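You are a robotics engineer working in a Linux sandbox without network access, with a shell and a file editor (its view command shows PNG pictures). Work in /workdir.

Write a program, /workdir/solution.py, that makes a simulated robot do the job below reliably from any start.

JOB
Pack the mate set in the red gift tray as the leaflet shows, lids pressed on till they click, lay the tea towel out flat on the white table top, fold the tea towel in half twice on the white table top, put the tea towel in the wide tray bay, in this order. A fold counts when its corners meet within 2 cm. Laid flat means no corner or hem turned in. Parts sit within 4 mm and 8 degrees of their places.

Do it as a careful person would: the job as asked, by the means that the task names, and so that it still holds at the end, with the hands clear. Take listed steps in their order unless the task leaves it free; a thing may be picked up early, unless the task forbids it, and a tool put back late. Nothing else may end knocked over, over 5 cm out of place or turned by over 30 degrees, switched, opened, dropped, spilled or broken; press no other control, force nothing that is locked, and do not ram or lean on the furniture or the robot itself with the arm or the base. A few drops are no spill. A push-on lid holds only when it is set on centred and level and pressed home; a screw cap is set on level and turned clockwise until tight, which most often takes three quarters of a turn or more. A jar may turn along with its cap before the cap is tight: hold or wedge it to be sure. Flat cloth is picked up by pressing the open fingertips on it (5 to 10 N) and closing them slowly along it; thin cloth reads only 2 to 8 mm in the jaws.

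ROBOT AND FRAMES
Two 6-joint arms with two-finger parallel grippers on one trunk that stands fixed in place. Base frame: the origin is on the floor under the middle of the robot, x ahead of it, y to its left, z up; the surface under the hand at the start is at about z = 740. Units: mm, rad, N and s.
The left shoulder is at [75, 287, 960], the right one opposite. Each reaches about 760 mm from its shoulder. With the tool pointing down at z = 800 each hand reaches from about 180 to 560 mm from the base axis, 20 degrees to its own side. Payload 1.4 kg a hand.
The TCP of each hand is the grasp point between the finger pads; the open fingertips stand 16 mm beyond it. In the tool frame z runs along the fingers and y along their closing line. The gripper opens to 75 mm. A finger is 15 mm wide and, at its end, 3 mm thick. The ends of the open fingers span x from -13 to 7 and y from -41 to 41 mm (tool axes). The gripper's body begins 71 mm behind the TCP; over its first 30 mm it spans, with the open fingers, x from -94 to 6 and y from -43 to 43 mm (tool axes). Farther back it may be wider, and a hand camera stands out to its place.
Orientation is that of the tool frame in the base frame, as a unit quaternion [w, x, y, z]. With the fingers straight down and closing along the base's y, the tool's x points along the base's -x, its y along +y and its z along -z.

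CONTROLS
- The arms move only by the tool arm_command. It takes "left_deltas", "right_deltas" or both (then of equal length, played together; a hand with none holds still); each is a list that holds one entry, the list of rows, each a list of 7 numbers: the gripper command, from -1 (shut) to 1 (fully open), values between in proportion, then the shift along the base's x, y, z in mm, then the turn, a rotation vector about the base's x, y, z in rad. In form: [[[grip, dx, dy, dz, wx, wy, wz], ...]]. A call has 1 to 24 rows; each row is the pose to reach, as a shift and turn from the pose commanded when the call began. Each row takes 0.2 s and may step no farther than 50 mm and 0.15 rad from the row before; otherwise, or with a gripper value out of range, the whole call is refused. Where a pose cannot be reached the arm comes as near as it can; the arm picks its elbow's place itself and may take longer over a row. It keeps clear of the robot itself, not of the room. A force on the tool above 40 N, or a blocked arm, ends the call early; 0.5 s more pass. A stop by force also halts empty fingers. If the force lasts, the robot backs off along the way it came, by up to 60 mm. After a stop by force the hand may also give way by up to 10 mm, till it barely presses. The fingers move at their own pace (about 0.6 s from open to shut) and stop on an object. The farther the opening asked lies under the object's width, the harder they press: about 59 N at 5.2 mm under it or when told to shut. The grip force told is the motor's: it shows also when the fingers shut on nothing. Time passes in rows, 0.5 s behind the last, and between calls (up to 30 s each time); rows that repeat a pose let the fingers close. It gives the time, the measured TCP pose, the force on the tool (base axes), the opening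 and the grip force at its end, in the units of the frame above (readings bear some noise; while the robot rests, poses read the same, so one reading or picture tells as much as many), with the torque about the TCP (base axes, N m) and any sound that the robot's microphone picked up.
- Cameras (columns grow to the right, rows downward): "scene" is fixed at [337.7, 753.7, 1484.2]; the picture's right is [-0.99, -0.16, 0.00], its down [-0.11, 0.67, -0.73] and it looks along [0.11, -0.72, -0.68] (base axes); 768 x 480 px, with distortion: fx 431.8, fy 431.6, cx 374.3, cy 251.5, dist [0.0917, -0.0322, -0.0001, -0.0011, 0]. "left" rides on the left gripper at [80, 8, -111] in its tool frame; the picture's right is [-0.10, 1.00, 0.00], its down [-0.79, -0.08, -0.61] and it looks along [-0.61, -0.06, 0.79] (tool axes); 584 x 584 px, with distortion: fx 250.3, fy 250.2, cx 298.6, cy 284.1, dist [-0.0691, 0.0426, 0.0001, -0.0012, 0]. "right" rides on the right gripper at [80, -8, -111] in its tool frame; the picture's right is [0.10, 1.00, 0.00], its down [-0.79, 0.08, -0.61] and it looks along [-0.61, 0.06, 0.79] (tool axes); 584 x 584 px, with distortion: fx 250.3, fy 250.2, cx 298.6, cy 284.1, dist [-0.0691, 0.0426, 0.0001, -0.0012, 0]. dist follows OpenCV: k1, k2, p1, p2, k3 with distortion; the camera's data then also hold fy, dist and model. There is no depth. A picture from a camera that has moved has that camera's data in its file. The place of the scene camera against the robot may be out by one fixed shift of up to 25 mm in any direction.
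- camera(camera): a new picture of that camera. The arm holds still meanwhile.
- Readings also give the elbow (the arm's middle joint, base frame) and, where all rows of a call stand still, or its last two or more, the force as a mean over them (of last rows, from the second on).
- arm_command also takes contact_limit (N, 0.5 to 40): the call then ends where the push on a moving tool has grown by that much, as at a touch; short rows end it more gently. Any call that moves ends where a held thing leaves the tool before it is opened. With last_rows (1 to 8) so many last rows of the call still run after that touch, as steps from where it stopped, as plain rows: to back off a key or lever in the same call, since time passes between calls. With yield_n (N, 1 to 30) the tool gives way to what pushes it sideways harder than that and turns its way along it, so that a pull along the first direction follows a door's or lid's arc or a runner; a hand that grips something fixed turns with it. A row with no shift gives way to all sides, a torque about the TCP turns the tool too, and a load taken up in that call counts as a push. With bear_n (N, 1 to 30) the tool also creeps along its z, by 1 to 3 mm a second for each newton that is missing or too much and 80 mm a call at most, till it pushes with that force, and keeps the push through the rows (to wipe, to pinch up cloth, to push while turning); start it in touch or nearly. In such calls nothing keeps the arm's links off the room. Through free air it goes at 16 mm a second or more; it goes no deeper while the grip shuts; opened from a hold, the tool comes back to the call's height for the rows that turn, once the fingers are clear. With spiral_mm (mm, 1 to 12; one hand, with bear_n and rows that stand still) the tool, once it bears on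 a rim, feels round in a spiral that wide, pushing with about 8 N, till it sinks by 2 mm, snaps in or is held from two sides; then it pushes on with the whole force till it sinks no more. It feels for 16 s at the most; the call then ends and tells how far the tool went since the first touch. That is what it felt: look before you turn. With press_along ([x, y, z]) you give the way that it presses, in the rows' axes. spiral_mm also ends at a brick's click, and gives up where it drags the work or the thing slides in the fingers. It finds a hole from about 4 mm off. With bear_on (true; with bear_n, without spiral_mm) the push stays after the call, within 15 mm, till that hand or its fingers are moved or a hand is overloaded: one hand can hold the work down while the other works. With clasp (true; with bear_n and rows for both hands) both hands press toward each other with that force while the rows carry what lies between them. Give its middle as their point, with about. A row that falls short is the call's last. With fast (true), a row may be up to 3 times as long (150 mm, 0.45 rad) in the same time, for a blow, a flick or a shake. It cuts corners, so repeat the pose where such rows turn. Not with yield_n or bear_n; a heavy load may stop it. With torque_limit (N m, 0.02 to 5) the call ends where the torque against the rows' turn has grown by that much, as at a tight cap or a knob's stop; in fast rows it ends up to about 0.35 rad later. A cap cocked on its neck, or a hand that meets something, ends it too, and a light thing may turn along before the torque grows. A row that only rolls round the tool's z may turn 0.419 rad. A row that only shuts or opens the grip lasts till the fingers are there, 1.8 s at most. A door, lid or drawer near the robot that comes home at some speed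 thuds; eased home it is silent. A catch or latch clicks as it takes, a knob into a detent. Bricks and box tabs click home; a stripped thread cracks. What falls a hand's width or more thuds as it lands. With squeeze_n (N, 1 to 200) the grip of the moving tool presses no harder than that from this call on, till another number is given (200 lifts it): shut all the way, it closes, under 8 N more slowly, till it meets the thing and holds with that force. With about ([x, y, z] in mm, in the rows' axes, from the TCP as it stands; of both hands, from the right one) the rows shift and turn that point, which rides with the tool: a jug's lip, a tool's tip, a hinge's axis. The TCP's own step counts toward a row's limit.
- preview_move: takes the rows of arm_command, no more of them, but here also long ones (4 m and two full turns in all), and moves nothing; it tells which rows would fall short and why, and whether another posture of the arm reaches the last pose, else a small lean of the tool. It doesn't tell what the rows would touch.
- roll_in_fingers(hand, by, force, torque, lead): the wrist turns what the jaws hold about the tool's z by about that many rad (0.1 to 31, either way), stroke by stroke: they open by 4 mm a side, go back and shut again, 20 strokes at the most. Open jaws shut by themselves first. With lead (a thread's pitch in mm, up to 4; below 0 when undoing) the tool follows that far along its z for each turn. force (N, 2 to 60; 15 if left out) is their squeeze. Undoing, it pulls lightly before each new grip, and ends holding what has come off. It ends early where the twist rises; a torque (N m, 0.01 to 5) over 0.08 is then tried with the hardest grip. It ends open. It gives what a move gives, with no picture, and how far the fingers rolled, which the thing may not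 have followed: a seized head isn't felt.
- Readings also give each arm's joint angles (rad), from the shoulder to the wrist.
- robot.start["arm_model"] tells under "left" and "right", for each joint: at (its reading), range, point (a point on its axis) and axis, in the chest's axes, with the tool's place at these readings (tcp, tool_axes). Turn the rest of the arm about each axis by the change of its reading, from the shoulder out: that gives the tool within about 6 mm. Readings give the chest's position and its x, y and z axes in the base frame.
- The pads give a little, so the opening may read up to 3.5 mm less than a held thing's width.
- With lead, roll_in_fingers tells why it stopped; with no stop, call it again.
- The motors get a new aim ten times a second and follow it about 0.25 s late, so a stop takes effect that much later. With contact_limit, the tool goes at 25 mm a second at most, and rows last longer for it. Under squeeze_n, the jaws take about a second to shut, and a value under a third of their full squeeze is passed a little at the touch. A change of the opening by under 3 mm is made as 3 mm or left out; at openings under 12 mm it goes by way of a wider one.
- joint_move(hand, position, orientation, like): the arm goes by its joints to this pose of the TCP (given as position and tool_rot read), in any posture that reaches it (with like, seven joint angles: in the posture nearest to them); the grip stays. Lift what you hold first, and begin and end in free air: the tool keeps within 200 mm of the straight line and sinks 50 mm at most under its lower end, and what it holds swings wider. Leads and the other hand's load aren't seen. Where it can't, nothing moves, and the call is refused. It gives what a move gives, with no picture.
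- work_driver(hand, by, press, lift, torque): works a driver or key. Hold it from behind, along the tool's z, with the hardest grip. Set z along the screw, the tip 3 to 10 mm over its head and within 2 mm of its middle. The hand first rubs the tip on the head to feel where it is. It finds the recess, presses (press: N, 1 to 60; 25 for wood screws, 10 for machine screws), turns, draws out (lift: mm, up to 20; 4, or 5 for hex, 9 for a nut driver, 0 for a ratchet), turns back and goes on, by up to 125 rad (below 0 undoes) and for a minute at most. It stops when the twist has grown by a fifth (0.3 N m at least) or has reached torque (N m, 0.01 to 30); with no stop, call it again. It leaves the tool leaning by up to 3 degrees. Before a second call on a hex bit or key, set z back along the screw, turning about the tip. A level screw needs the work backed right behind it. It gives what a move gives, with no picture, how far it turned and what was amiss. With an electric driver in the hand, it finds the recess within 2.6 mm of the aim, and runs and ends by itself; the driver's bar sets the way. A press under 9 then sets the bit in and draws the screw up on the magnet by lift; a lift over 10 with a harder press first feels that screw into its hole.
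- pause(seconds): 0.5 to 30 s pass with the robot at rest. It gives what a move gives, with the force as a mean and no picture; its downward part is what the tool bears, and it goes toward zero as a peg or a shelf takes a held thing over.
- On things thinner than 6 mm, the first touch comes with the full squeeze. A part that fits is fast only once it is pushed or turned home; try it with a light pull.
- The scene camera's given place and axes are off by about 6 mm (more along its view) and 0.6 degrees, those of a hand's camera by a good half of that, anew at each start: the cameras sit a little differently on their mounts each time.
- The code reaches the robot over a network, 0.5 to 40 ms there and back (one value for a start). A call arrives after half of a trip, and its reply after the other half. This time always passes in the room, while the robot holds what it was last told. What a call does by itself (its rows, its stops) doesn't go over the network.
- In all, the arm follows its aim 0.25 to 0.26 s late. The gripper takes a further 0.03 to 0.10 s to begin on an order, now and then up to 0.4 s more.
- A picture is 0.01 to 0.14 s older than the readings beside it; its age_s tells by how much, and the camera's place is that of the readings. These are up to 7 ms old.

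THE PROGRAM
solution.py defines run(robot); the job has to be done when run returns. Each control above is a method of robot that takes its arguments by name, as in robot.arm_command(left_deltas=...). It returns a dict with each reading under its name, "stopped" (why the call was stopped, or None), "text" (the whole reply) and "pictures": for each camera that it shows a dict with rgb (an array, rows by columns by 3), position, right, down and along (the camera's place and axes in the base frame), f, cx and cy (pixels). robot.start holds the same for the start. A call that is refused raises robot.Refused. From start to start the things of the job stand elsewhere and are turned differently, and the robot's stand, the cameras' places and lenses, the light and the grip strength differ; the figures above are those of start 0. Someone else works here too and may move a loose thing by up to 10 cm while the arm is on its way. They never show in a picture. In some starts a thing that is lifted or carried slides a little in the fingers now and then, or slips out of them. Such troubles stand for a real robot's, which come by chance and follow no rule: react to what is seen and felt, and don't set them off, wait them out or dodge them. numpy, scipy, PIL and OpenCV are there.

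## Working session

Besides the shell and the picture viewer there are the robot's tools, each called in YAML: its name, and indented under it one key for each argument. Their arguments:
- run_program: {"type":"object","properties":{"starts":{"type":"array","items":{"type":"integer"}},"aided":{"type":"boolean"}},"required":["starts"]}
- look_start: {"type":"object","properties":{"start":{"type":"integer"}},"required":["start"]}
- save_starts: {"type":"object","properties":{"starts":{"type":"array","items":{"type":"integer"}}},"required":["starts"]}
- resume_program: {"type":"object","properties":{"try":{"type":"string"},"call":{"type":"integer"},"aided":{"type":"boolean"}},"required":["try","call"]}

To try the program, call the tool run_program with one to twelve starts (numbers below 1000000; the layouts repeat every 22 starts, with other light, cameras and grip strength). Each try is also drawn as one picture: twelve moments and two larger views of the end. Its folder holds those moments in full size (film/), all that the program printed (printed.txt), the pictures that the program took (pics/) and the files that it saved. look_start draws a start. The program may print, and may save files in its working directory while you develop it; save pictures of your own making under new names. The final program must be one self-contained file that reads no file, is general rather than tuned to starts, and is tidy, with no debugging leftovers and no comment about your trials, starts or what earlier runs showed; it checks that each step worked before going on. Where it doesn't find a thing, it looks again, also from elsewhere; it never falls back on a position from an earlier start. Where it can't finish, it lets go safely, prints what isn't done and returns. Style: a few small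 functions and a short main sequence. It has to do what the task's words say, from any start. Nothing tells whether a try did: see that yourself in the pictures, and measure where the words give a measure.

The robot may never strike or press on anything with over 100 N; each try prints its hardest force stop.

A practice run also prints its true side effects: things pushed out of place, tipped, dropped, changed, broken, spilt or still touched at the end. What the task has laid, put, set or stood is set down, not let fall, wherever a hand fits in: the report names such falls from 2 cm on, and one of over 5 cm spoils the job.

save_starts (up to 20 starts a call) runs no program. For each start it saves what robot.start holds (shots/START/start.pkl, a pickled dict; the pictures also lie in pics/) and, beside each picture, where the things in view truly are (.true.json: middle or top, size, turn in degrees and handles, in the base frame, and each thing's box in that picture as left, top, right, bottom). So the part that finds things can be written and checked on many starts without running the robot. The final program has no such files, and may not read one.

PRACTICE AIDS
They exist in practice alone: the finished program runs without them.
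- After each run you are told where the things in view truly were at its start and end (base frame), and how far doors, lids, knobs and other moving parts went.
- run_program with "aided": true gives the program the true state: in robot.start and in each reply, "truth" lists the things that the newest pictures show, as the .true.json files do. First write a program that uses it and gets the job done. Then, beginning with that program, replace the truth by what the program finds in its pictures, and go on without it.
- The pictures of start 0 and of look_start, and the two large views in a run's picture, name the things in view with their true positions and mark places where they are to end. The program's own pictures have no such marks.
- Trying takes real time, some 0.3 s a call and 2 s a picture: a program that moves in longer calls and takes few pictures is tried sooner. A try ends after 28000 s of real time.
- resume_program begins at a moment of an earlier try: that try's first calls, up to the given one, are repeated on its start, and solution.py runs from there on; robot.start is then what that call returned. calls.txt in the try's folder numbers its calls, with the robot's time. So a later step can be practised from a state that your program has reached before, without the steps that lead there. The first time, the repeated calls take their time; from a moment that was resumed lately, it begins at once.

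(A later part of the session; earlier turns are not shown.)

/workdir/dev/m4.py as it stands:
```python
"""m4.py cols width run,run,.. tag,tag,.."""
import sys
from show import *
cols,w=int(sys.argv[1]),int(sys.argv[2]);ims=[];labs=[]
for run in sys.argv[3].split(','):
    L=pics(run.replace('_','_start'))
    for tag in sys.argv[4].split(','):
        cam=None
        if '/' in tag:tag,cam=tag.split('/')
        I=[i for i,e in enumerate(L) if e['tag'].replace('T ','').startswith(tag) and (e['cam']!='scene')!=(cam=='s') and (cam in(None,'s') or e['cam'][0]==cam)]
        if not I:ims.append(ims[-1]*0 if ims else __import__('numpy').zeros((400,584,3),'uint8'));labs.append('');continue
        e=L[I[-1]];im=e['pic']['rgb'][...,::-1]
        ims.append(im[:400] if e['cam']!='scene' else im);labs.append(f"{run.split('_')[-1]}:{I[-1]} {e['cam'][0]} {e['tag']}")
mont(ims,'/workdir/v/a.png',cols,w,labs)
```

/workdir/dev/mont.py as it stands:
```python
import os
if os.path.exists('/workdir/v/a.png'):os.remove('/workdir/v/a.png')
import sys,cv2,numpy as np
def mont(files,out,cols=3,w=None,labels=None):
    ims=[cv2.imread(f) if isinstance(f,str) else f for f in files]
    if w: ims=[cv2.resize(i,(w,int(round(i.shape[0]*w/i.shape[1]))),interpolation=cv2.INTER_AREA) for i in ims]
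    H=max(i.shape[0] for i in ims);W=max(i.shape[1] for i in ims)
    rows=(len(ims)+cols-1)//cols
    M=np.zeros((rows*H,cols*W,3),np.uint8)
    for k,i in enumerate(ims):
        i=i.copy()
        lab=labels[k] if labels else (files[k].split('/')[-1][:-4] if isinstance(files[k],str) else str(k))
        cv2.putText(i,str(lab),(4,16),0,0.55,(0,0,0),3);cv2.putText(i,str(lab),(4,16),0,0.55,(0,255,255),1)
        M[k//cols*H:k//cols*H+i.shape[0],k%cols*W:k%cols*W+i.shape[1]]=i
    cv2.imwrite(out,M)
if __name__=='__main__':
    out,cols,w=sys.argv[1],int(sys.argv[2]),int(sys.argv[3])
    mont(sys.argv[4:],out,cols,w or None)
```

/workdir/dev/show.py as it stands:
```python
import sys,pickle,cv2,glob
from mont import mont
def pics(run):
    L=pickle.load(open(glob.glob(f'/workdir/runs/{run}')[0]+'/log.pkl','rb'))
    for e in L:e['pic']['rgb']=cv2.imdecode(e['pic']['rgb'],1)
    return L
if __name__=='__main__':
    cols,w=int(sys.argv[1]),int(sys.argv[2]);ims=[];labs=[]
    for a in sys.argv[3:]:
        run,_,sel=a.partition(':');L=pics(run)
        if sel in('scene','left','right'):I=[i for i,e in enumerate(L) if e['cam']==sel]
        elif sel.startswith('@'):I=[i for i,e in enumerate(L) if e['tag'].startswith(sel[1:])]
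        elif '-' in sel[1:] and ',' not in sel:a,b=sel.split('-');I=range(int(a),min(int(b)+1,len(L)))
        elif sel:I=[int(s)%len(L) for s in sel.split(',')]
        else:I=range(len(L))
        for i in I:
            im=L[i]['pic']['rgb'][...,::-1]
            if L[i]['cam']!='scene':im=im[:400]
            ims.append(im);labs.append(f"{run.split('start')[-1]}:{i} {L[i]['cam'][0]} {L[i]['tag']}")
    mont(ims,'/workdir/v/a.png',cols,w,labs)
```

View /workdir/v/a.png

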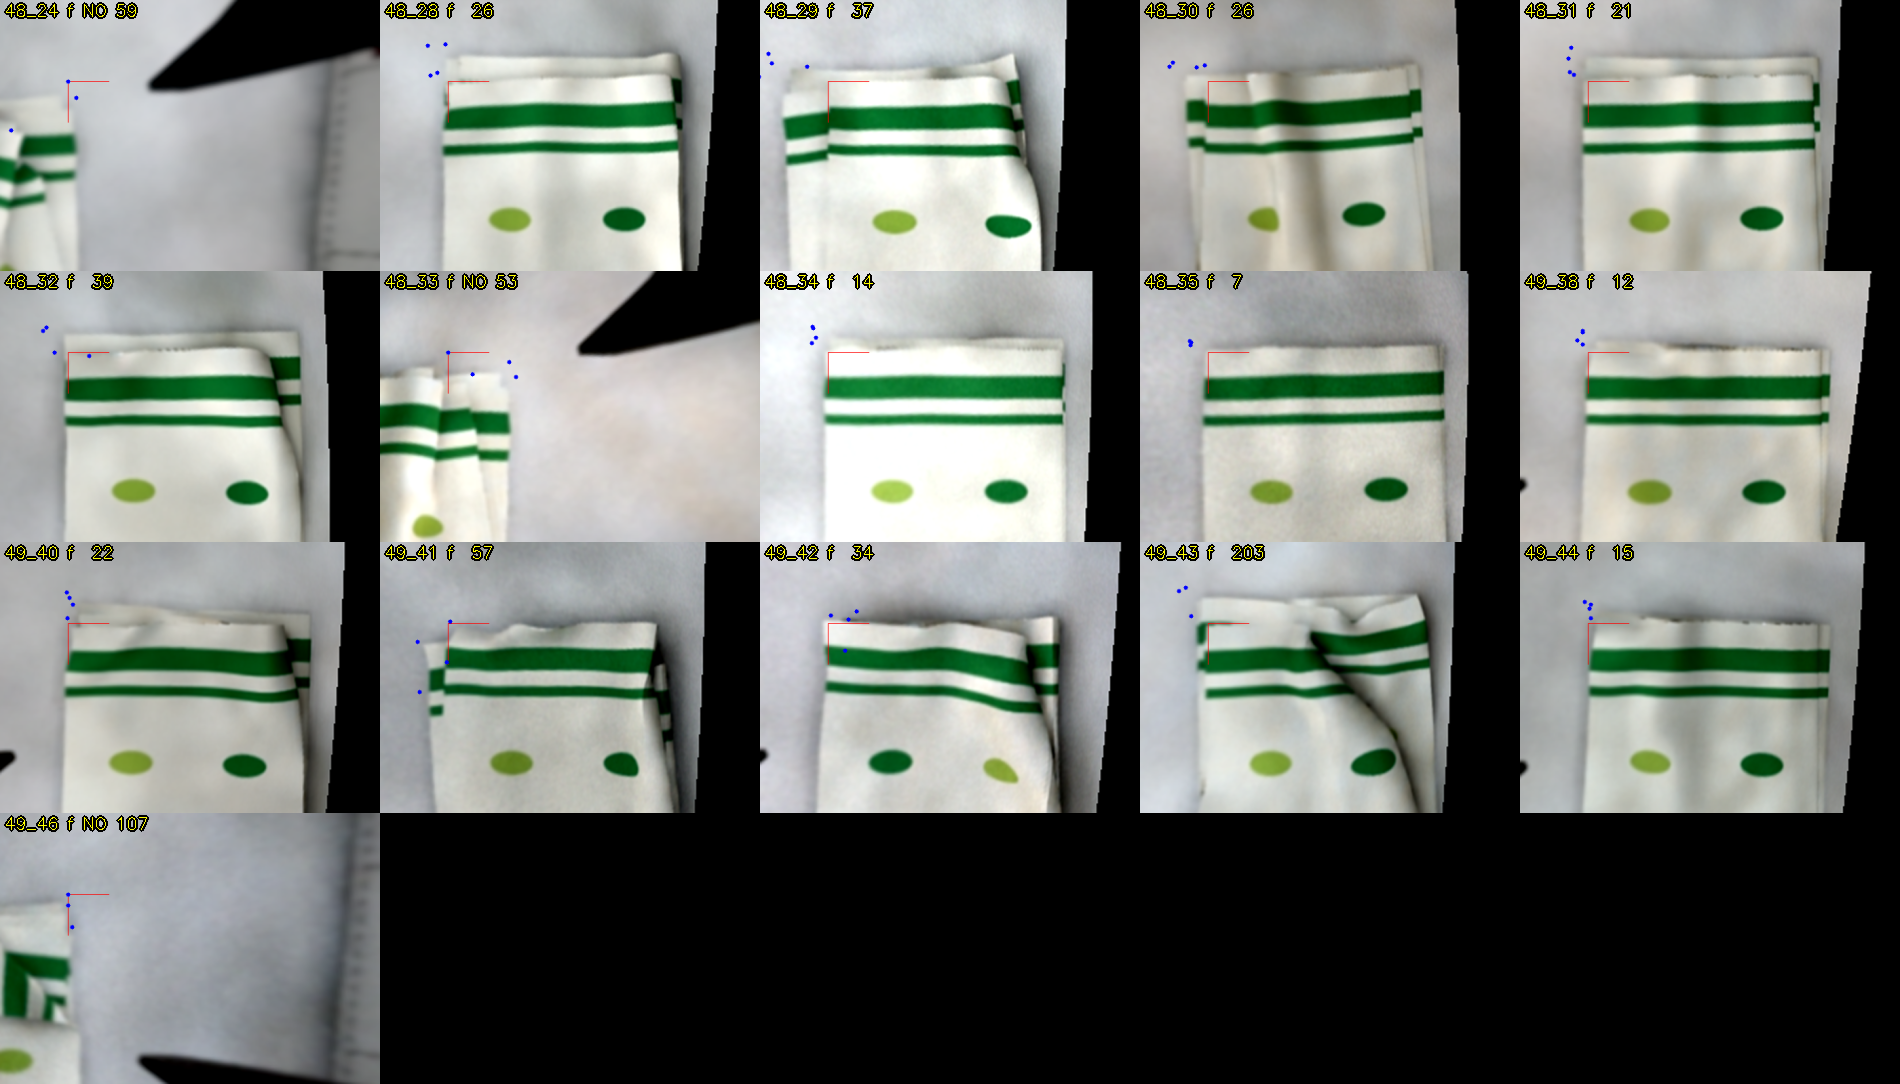

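```bash
cd /workdir; grep -E '^(stripe_end|take_end|floor|held|cal )' runs/049_start39/log.txt | head -22 | cut -c1-140; echo; grep -E '^(stripe_end|take_end|floor|held|cal |PIC)' runs/049_start37/log.txt | sed -n 12,75p | cut -c1-120;  echo; grep -E '^(stripe_end|take_end|floor|held|PIC|hem)' runs/049_start47/log.txt | tail -32 | cut -c1-120
```

```text
cal [ 328.1 -386.2  740. ] [ 0.  -0.6 -0.4 -3.4  1.7 -0.6] [-0.4  0.4 -2.6] [-2.9  0.1  0.7] [2.9 2.5 1.5 1.5]
cal [ 328.1 -386.2  740. ] [ 0.8  0.5  0.1  0.9 -0.3  4.4] [16.4  0.9 -0.4] [ 3.3  2.4 -3.9] [4.3 1.1 1.7 2.8]
stripe_end [242.9 101.4 752. ] [-0.5 -0.9 -0. ] 2
take_end left False [234.6  94.4 742. ] 0 -118 42
floor [22.3]
held [(0.0, 40.6)]
stripe_end [251.7  86.1 754. ] [-0.6 -0.8 -0. ] 2
take_end left False [239.5  75.8 742. ] 0 -125 42
floor [36.2]
held [(0.0, 40.7)]
stripe_end [251.9  86.3 756. ] [-0.6 -0.8 -0. ] 2
take_end left False [236.6  71.6 742. ] 0 -125 42
floor [31.5]
held [(0.0, 41.0)]
stripe_end [251.6  86.1 758. ] [-0.6 -0.8 -0. ] 2
take_end left False [233.2  67.  742. ] 0 -125 42
floor [39.7]
held [(0.0, 41.4)]
stripe_end [252.3  83.3 746. ] [-0.6 -0.8 -0. ] 2
take_end left False [242.2  76.  742. ] 0 -125 42
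floor [32.7]
held [(0.0, 41.0)]

PIC 9 left T overview [[352, 121, 741], [492, 196, 741], [435, 105, 748], [263, 59, 741]] 0.17 820.0
PIC 10 left T overview [[352, 121, 741], [492, 196, 741], [435, 105, 748], [263, 59, 741]] 0.17 820.0
PIC 11 left T overview [[352, 121, 741], [492, 196, 741], [435, 105, 748], [263, 59, 741]] 0.17 820.0
PIC 12 right T end [[352, 121, 741], [492, 196, 741], [435, 105, 748], [263, 59, 741]] 0.17 820.0
PIC 13 right T end [[352, 121, 741], [492, 196, 741], [435, 105, 748], [263, 59, 741]] 0.17 820.0
PIC 14 right T end [[352, 121, 741], [492, 196, 741], [435, 105, 748], [263, 59, 741]] 0.17 820.0
stripe_end [399.5 114.4 754. ] [0.3 0.9 0. ] 2
take_end right False [408.6 139.1 742. ] 0 70 48
floor [9.7]
held [(4.8, 11.1)]
PIC 15 left T drag [[434, -19, 742], [462, -183, 776], [361, -278, 855], [299, 14, 741]] 0.34 855.0
PIC 16 left T end [[434, -19, 742], [462, -183, 776], [361, -278, 855], [299, 14, 741]] 0.34 855.0
PIC 17 left T end [[434, -19, 742], [462, -183, 776], [361, -278, 854], [299, 14, 741]] 0.34 854.0
stripe_end [289.7   7.5 756. ] [ 1. -0. -0.] 2
take_end left False [298.5   3.5 742. ] 0 0 42
floor [-1.3]
held [(11.2, 57.9)]
PIC 18 right T drag [[396, 331, 741], [447, 35, 741], [307, 88, 741], [332, 421, 862]] 0.34 879.0
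PIC 19 right T end [[396, 331, 741], [447, 35, 741], [307, 88, 741], [332, 421, 862]] 0.34 879.0
PIC 20 right T end [[396, 331, 741], [447, 35, 741], [307, 88, 741], [332, 421, 862]] 0.34 879.0
stripe_end [283.4 124.5 742. ] [0.9 0.3 0. ] 2
take_end right False [294.2 132.8 742. ] 0 20 42
floor [5.4]
held [(0.0, 44.4)]
PIC 21 right T end [[396, 331, 741], [447, 35, 741], [315, 78, 741], [331, 421, 862]] 0.34 879.0
PIC 22 right T end [[396, 331, 741], [447, 35, 741], [315, 78, 741], [331, 421, 862]] 0.34 879.0
stripe_end [292.1 111.8 742. ] [0.9 0.4 0. ] 2
take_end right False [307.7 123.3 742. ] 0 25 42
floor [4.6]
held [(0.9, 0.2)]
PIC 23 right T end [[396, 331, 741], [447, 35, 741], [320, 69, 741], [331, 420, 862]] 0.35 879.0
PIC 24 right T end [[396, 331, 741], [447, 35, 741], [320, 69, 741], [331, 420, 862]] 0.35 879.0
stripe_end [297.8 102.1 742. ] [0.9 0.4 0. ] 2
take_end right False [318.5 116.7 742. ] 0 26 42
floor [4.0]
held [(0.0, 44.4)]
PIC 25 right T end [[396, 331, 741], [447, 35, 741], [325, 61, 741], [331, 420, 862]] 0.34 878.0
PIC 26 right T end [[396, 331, 741], [447, 35, 741], [325, 61, 741], [331, 420, 862]] 0.34 878.0
stripe_end [302.   93.8 742. ] [0.9 0.4 0. ] 2
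take_end right False [328.3 110.7 742. ] 0 25 42
floor [4.1]
held [(0.0, 44.3)]
PIC 27 left T overview [[396, 331, 741], [449, 35, 741], [327, 54, 742], [347, 460, 741]] 0.37 793.0
PIC 28 left T overview [[396, 331, 741], [449, 35, 741], [327, 54, 742], [347, 460, 741]] 0.37 793.0
PIC 29 left T overview [[396, 331, 741], [449, 35, 741], [327, 54, 742], [347, 460, 741]] 0.37 793.0
PIC 30 left T overview [[396, 331, 741], [449, 35, 741], [327, 54, 742], [347, 460, 741]] 0.37 793.0
PIC 31 right T end [[396, 331, 741], [449, 35, 741], [327, 54, 742], [347, 460, 741]] 0.37 793.0
PIC 32 right T end [[396, 331, 741], [449, 35, 741], [327, 54, 742], [347, 460, 741]] 0.37 793.0
PIC 33 right T end [[396, 331, 741], [449, 35, 741], [327, 54, 742], [347, 460, 741]] 0.37 793.0
stripe_end [414.5  48.7 742. ] [0. 1. 0.] 2
take_end right False [419.   61.5 742. ] 0 -62 42
floor [2.0]
held [(0.0, 44.3)]
PIC 34 right T end [[396, 331, 741], [443, 27, 741], [327, 55, 742], [347, 460, 741]] 0.37 793.0
PIC 35 right T end [[396, 331, 741], [443, 27, 741], [327, 55, 742], [347, 460, 741]] 0.37 793.0
stripe_end [409.8  41.9 742. ] [0.1 1.  0. ] 2
take_end right False [415.9  60.3 742. ] 0 -66 42
floor [1.8]
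held [(0.0, 44.7)]
PIC 36 right T end [[396, 331, 741], [432, 19, 741], [327, 55, 741], [347, 460, 741]] 0.38 793.0
PIC 37 right T end [[396, 331, 741], [432, 19, 741], [327, 55, 741], [347, 460, 741]] 0.38 793.0
stripe_end [397.9  37.  742. ] [0.3 1.  0. ] 2
take_end right False [408.3  60.1 742. ] 0 -65 42
floor [2.3]

hem [531.1 264.8] 2.2
PIC 27 right T end [[529, 259, 741], [423, -48, 753], [215, -84, 742], [196, 368, 741]] 0.7 780.0
PIC 28 right T end [[529, 259, 741], [423, -48, 753], [215, -84, 742], [196, 368, 741]] 0.7 780.0
PIC 29 right T end [[529, 259, 741], [423, -48, 753], [215, -84, 742], [196, 368, 741]] 0.7 780.0
PIC 30 right T end [[529, 259, 741], [423, -48, 753], [215, -84, 742], [196, 368, 741]] 0.7 780.0
stripe_end [379.1 -29.9 766. ] [-0.9 -0.5 -0. ] 2
take_end right False [372.1 -29.4 742. ] 0 31 42
floor [1.1]
held [(2.2, 49.9)]
PIC 31 left T end [[530, 260, 741], [401, -49, 755], [220, -83, 742], [196, 367, 741]] 0.7 784.0
hem [526.4 262.6] 1.6
take_end left True [506.1 238.6 742. ] 0 -18 44
floor [-1.7]
held [(2.2, 48.7)]
PIC 32 scene hang [[239, 351, 1092], [245, -39, 1055], [220, -103, 829], [183, 356, 779]] 0.18 1116.0
PIC 33 scene lay far [[565, 345, 742], [551, -39, 741], [264, -105, 743], [211, 365, 741]] 0.9 773.0
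PIC 34 left T overview [[562, 397, 741], [555, -56, 741], [261, -103, 743], [212, 365, 741]] 0.96 762.0
hem [207.2 371. ] 0.1
hem [544.3 401.6] -3.9
PIC 35 left T overview [[562, 397, 741], [555, -56, 741], [261, -103, 743], [212, 365, 741]] 0.96 762.0
hem [548.5 400. ] -3.7
PIC 36 left T overview [[562, 397, 741], [555, -56, 741], [261, -103, 743], [212, 365, 741]] 0.96 762.0
hem [559.8 406.7] -2.0
hem [583.5 -72.1] 11.9
PIC 37 left T overview [[562, 397, 741], [555, -56, 741], [261, -103, 743], [212, 365, 741]] 0.96 762.0
hem [254.6 -97.3] 7.2
hem [587.3 -72. ] 12.1
PIC 38 right T far [[562, 397, 741], [555, -56, 741], [261, -103, 743], [212, 365, 741]] 0.96 762.0
PIC 39 right T far [[562, 397, 741], [555, -56, 741], [261, -103, 743], [212, 365, 741]] 0.96 762.0
PIC 40 right T far [[562, 397, 741], [555, -56, 741], [261, -103, 743], [212, 365, 741]] 0.96 762.0
PIC 41 right T far [[562, 397, 741], [555, -56, 741], [261, -103, 743], [212, 365, 741]] 0.96 762.0
PIC 42 right T far [[562, 397, 741], [555, -56, 741], [261, -103, 743], [212, 365, 741]] 0.96 762.0
```

```bash
cd /workdir/dev; python3 show.py 4 450 049_start47:37,38,39 049_start37:20,33,57,58,61; grep -A12 'PIC 37 left' ../runs/049_start47/log.txt | cut -c1-170
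```

```text
PIC 37 left T overview [[562, 397, 741], [555, -56, 741], [261, -103, 743], [212, 365, 741]] 0.96 762.0
hem [254.6 -97.3] 7.2
hem [587.3 -72. ] 12.1
corners [array([207., 371.]), array([255., -97.]), array([549., 400.]), array([584., -72.])]
turned []
STATE 2 (array([-12.,   2.,   2., -51., -38.,   6.]), array([741., 741., 743., 741.]), 0.96, 762.0) ['near', 'far']
flat misses [ 10.7 -15.1   2.7   6.4  -2.4  13.5]
flat misses [ 10.7 -15.1   2.7   6.4  -2.4  13.5]
FLAT 2 True
  t230.2 r660 l n12 [330. 500. 990.] e [-0.5 -0.9 -0.1] [ 0.3 -0.3 -0.1] F [-1.8 -2.1 -2.6] op 75.1  
  t233.4 r663 r n13 [540.9 -54.5 884.1] e [ 1.2 -0.3 -1.3] [0.1 0.2 0.7] F [-4.6 -3.4 -1.1] op 75.1  
PIC 38 right T far [[562, 397, 741], [555, -56, 741], [261, -103, 743], [212, 365, 741]] 0.96 762.0
  t235.1 r666 r n5 [632.5 -77.7 882. ] e [-1.  -1.7 -5.4] [-0.7  0.7 -0.5] F [-5.9 -1.4 -1.9] op 75.1  
```

View /workdir/v/a.png

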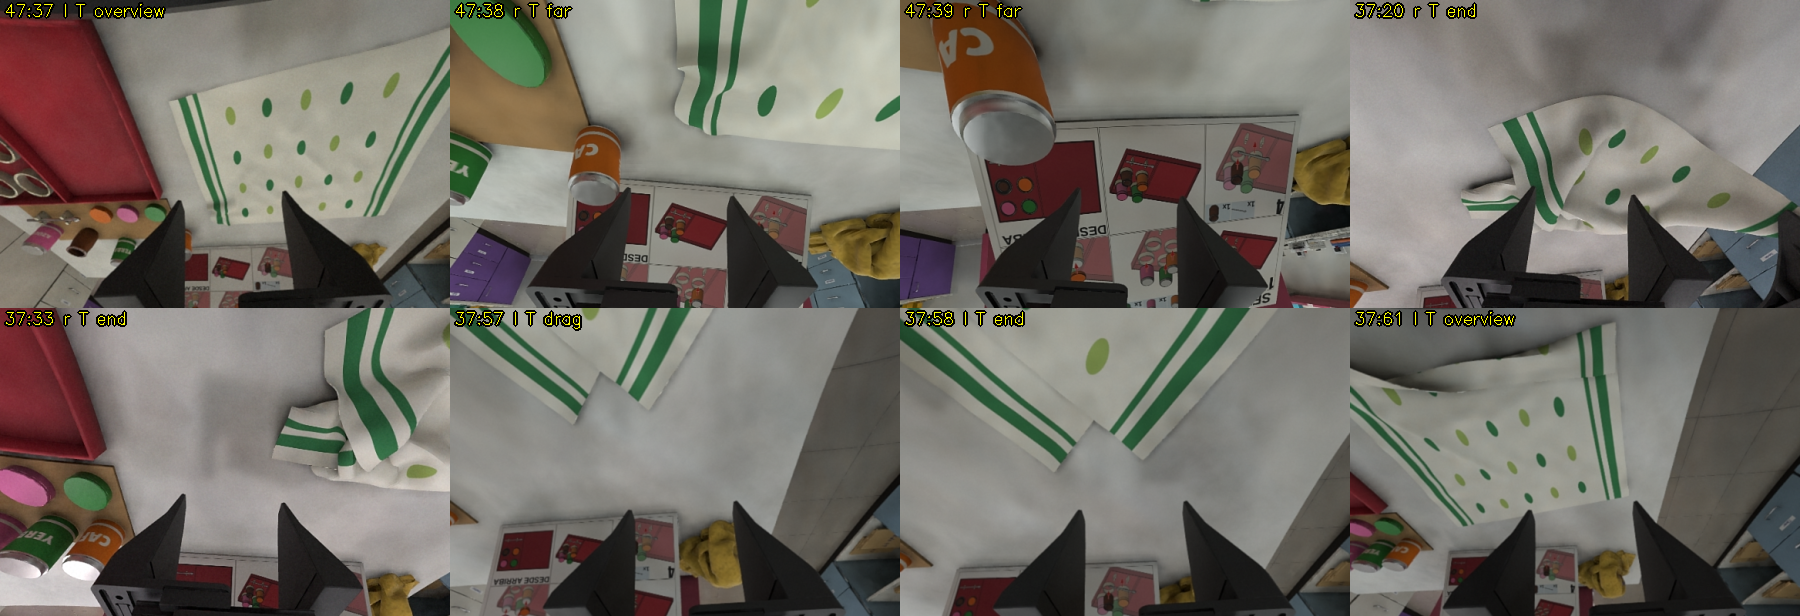

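```bash
cd /workdir; for s in 44 38 40; do grep -A9 '^RESULT fold2 done' runs/049_start$s/log.txt | cut -c1-190; done; grep -A40 '^RESULT held 4.9' runs/049_start40/log.txt | cut -c1-170; cd dev;  python3 m4.py 4 450 049_40 "carried/l,carried/s,on rim,bay look,end/s"; cat dry8.py
```

```text
RESULT fold2 done 03:[1,-7,-3] 12:[-4,2,2] 32:[-4,12,8] max 15 760.0
  t280.4 r783 l n14 [359.1 182.3 784. ] e [-0.6 -1.6 -0.2] [-0.   0.5  0.3] F [-1.5  0.7  0.4] op 69.9  
  t281.9 r786 l n5 [359.1 182.3 762. ] e [-2.9 -0.4 -4.4] [-0.2  0.7 -0.1] F [0.1 0.3 1.4] op 69.9  
  t286.1 r807 l n18 [346.6 417.  757.6] e [-1.1 -1.  -1.1] [ 0.1  0.7 -0.2] F [-1.  -1.2  2. ] op 69.9  
shove [ -9.1 231.2   0. ] 93.80068221782231 miss [-0.9  3.5 -1.1] 0
  t287.2 r812 l n3 [348.4 406.2 757.6] e [-0.5  3.8 -1.3] [0.6 0.4 0.1] F [2.2 3.1 1.8] op 70.2  
shove [ -9.1 231.2   0. ] 93.80068221782231 miss [ 1.  -2.8 -1.3] 0
  t288.5 r818 l n4 [347.9 410.  756.3] e [0.3 0.7 1.1] [ 0.1 -0.1 -0. ] F [-1.5 -0.1 -0.4] op 69.9  
  t290.6 r821 l n8 [348.2 410.7 887.4] e [ 0.5 -0.3 -2.3] [-0.1  0.3  0. ] F [ 0.  -0.1 -1.4] op 69.9  
  t292.6 r823 l n7 [478.2 413.2 942. ] e [0.2 0.2 1.9] [ 0.1 -0.3  0.1] F [-5.6 -1.2 -2.5] op 75.0  
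RESULT fold2 done 03:[4,-3,-2] 12:[0,1,2] 32:[0,10,6] max 12 757.0
  t365.9 r879 l n13 [353.1 190.  784. ] e [ 1.  -0.5  0.7] [ 0.  -0.2  0.1] F [-0.5  0.9  1.1] op 69.8  
  t367.4 r882 l n5 [353.1 190.  762. ] e [-2.2  4.6 -6.6] [ 1.3  0.2 -0.1] F [-1.3 -0.9  1.9] op 69.8  
  t371.4 r899 l n17 [347.7 427.4 755.4] e [-1.4 -5.6  1.2] [-1.4  0.5  0.2] F [-1.6 -2.6  4.9] op 69.8  
shove [ -3.1 230.5   0. ] -89.96754203103481 miss [-2.1 -1.7  1.1] 0
  t372.7 r904 l n4 [346.3 421.8 756.6] e [0.  0.6 1.3] [ 0.1  0.2 -0. ] F [-1.5 -0.1  0. ] op 69.8  
  t374.8 r908 l n8 [346.3 422.4 887.9] e [-0.6 -0.7 -3.1] [-0.1  0.4 -0. ] F [-0.3  0.  -2. ] op 69.8  
  t376.9 r910 l n8 [280.1 419.1 942. ] e [-0.6  0.1  1.5] [ 0.3  0.2 -0.3] F [ 1.4  0.4 -0.4] op 74.9  
PIC 50 left T turned [[257, 303, 746], [251, 306, 743], [250, 306, 741], [260, 307, 747]] 0.26 756.0
RESULT end [225.5 402.  742. ] 9 width 177 prior [225.1 419. ] 0
RESULT fold2 done 03:[-4,-10,-3] 12:[-2,4,5] 32:[0,19,11] max 22 763.0
  t280.6 r659 l n14 [358.2 178.8 784. ] e [ 1.5 -1.4  1.5] [-0.1 -0.  -0.1] F [ 0.2 -0.6  1. ] op 69.9  
  t282.1 r662 l n5 [358.2 178.8 762. ] e [-3.3 -0.4 -5.6] [-0.5  0.4  0.3] F [-0.1 -0.7  1.1] op 69.9  
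  t286.3 r679 l n18 [346.4 418.2 756.4] e [-2.3 -3.2 -0.5] [-0.3  0.3  0.2] F [-0.9 -1.9  3.7] op 69.9  
shove [ -8.2 235.4   0. ] 92.8629144630168 miss [-2.   1.1 -0.5] 0
  t287.6 r685 l n4 [344.1 415.  755.9] e [ 0.5 -0.7  1.1] [-0.4 -0.2  0.3] F [ 0.5 -0.5 -0.1] op 69.9  
  t289.8 r689 l n8 [344.6 414.3 887. ] e [-1.6 -0.9 -3.4] [-0.1  0.3  0.1] F [ 0.4 -0.3 -1.1] op 69.9  
  t291.7 r690 l n7 [475.1 418.8 942. ] e [-0.2 -1.   2.9] [-0.3 -0.4  0.4] F [-4.4 -0.9 -2.1] op 75.0  
PIC 42 left T turned [[476, 439, 750], [481, 438, 746], [486, 438, 741], [468, 446, 753]] 0.27 764.0
RESULT end [431.4 373.1 742. ] 158 width 174 prior [460.1 418.9] -180
RESULT held 4.9 35 40
PIC 46 left T held [[471, 485, 752], [475, 485, 748], [480, 484, 742], [462, 495, 759]] 0.24 780.0
  t328.5 r793 l n52 [341.9 267.9 979. ] e [ 1.8  0.7 -5. ] [ 0.4  0.2 -0. ] F [2.9 2.2 0.7] op 4.9  
  t333.9 r810 l n52 [ 329.1 -237.3  968. ] e [-1.   0.7 -8.7] [0.6 0.8 0.5] F [-3.2  3.1  0.3] op 4.9  
  t335.2 r814 l n52 [ 329.1 -279.3  961.5] e [-1.8 -0.9 -0.1] [ 0.1 -0.  -0. ] F [-1.3  2.7 -0.6] op 4.9  
PIC 47 left T carried [[401, -305, 892], [386, -292, 873], [412, -273, 884], [400, -307, 907]] 0.12 979.0
PIC 48 scene carried [[397, -301, 890], [386, -292, 872], [410, -271, 883], [399, -306, 906]] 0.12 980.0
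RESULT carried 03:[-2,5,-16] 12:[-24,-21,-11] 32:[-11,-35,23] max 43
  t339.7 r829 l n19 [ 329.3 -149.   800.7] e [ 0.1 -1.  11.6] [-1.7 -0.2 -0.4] F [ 1.4 -2.  -0.7] op 4.9  
  t340.6 r831 l n2 [ 329.3 -149.   800.7] e [-1.1 -0.8 -0.5] [0.1 0.  0. ] F [-3.3  3.6  1.5] op 4.9  
PIC 49 left T on rim [[419, -203, 754], [422, -203, 750], [416, -210, 746], [413, -195, 762]] 0.18 825.0
RESULT on rim 03:[6,-8,-8] 12:[6,7,4] 32:[-3,15,16] max 22
  t342.4 r838 l n6 [ 328.6 -113.6  841. ] e [ 1.3  1.4 -1. ] [-0.  -0.7  0.3] F [ 2.2 -2.4 -0.8] op 27.8  
  t344.5 r840 l n8 [ 330.  -112.2  970. ] e [-0.   2.1 -3.4] [ 0.1  0.5 -0.3] F [-0.6  0.7 -1. ] op 27.8  
  t348.1 r842 l n15 [330. 500. 990.] e [-2.1 -2.4  4.5] [0.1 0.2 0.1] F [-1.9 -2.1 -2. ] op 27.8  
  t350.2 r844 r n8 [ 353.3 -220.1  974.2] e [-1.   4.6 -1.9] [ 0.2 -0.1 -0.2] F [-0.6 -0.3 -0.1] op 75.0  
PIC 50 right T bay look [[419, -204, 755], [422, -203, 750], [416, -210, 746], [415, -197, 763]] 0.18 800.0
RESULT end None
RESULT bay [  0.6 -87.3] 0 03:[4,-7,-8] 12:[6,7,4] 32:[-1,13,17] max 21 800.0
  t352.4 r847 r n8 [ 312.4 -275.1  784. ] e [ 2.2 -1.2  2. ] [-0.1 -0.   0.2] F [0.4 0.9 1.1] op 34.1  
  t353.9 r852 r n5 [ 312.4 -275.1  762. ] e [ 0.1 -0.2  3.1] [-0.2 -0.2  0.1] F [-1.1 -0.4  8.9] op 33.9  
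  t355.9 r860 r n7 [ 313.1 -366.6  765.1] e [-0.4  6.9  0.3] [ 1.6 -0.2  0. ] F [-1.3  2.2  4.2] op 33.9  
shove [  0.6 -87.3   0. ] 0.0 miss [-0.6  3.4  0.3] 0
  t357.2 r865 r n4 [ 312.7 -359.7  765.4] e [-0.6  0.7  1.4] [0.1 0.2 0. ] F [0.2 0.4 0. ] op 34.1  
  t359.4 r868 r n8 [ 312.1 -358.9  896.8] e [-2.3  0.6 -0.6] [-0.   0.2  0. ] F [-0.5  1.1 -1.4] op 34.1  
  t360.7 r869 r n4 [ 353.2 -304.   974.2] e [ 0.  -1.6  0.8] [0.2 0.1 0.2] F [-2.5  0.1 -0.9] op 75.0  
PIC 51 right T bay look [[422, -289, 753], [426, -288, 750], [419, -294, 746], [417, -281, 758]] 0.21 803.0
RESULT end None
RESULT bay [ 0.6 -3.4] 0 03:[5,-8,-5] 12:[7,6,4] 32:[-2,13,12] max 18 803.0
RESULT place [[111, 17, 8], [115, 18, 5], [108, 12, 1], [106, 25, 13]] [-9.1 31.  18. ]
PIC 52 scene end [[422, -289, 753], [426, -288, 750], [419, -294, 746], [417, -281, 758]] 0.21 803.0
from fake import *
G['BENCH'].append(b)
for te,side,tx in ((-178,'hems',360),(-78,'crease',310)):
    b.tray_edge=te;b.right_edge=max(te+50,-70);b.tray=np.array([tx,te-212,740.]),np.eye(3)
    G['V'].update(lays=2,cheat=True,side=side,aside=18);G['TAG'][0]='T'
    R.towel=(at([208,b.right_edge+10],742),about(2,np.pi/2)@about(0,np.pi));R.size=(460,345)
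    four=G['spread'](b,False);print([f[0] for f in four],R.t)
    c,t,g=G['overview'](b)
    y=G['take_diagonal'](b,[],g);print(y.values(),R.t);print(G['lay_out'](b,{b.left:0,b.right:0},'near'),G['take_free_corner'](b),R.t);G['release']([b.left,b.right])
    old=G['stretch']
    def stretch(*a):
        r=old(*a);y=r[b.right];R.towel=(at([430,y-29],742),about(2,np.pi/2));R.size=(460,172)
        return {b.right:y,b.left:y+402}
    G['stretch']=stretch;G['table_edge']=lambda *a:te+705
    t=G['first_fold'](b,four);print([f[0] for f in t],R.t);G['stretch']=old
    o=G['shove']
    def shove(*a,**k):
        m=o(*a,**k);R.towel=G['joined'](m,R.towel);return m
    G['shove']=shove
    c=G['second_fold'](b,t);print(c[0],R.t);R.size=(230,172)
    h=G['take_packet'](b,c);print(h[0]);e=G['lay_on_rim'](b,h);print(e[0],R.t)
    R.towel=G['joined'](e,(np.array([0,-86,0.]),np.eye(3)))
    G['draw_into_bay'](b,e);G['shove']=o
```

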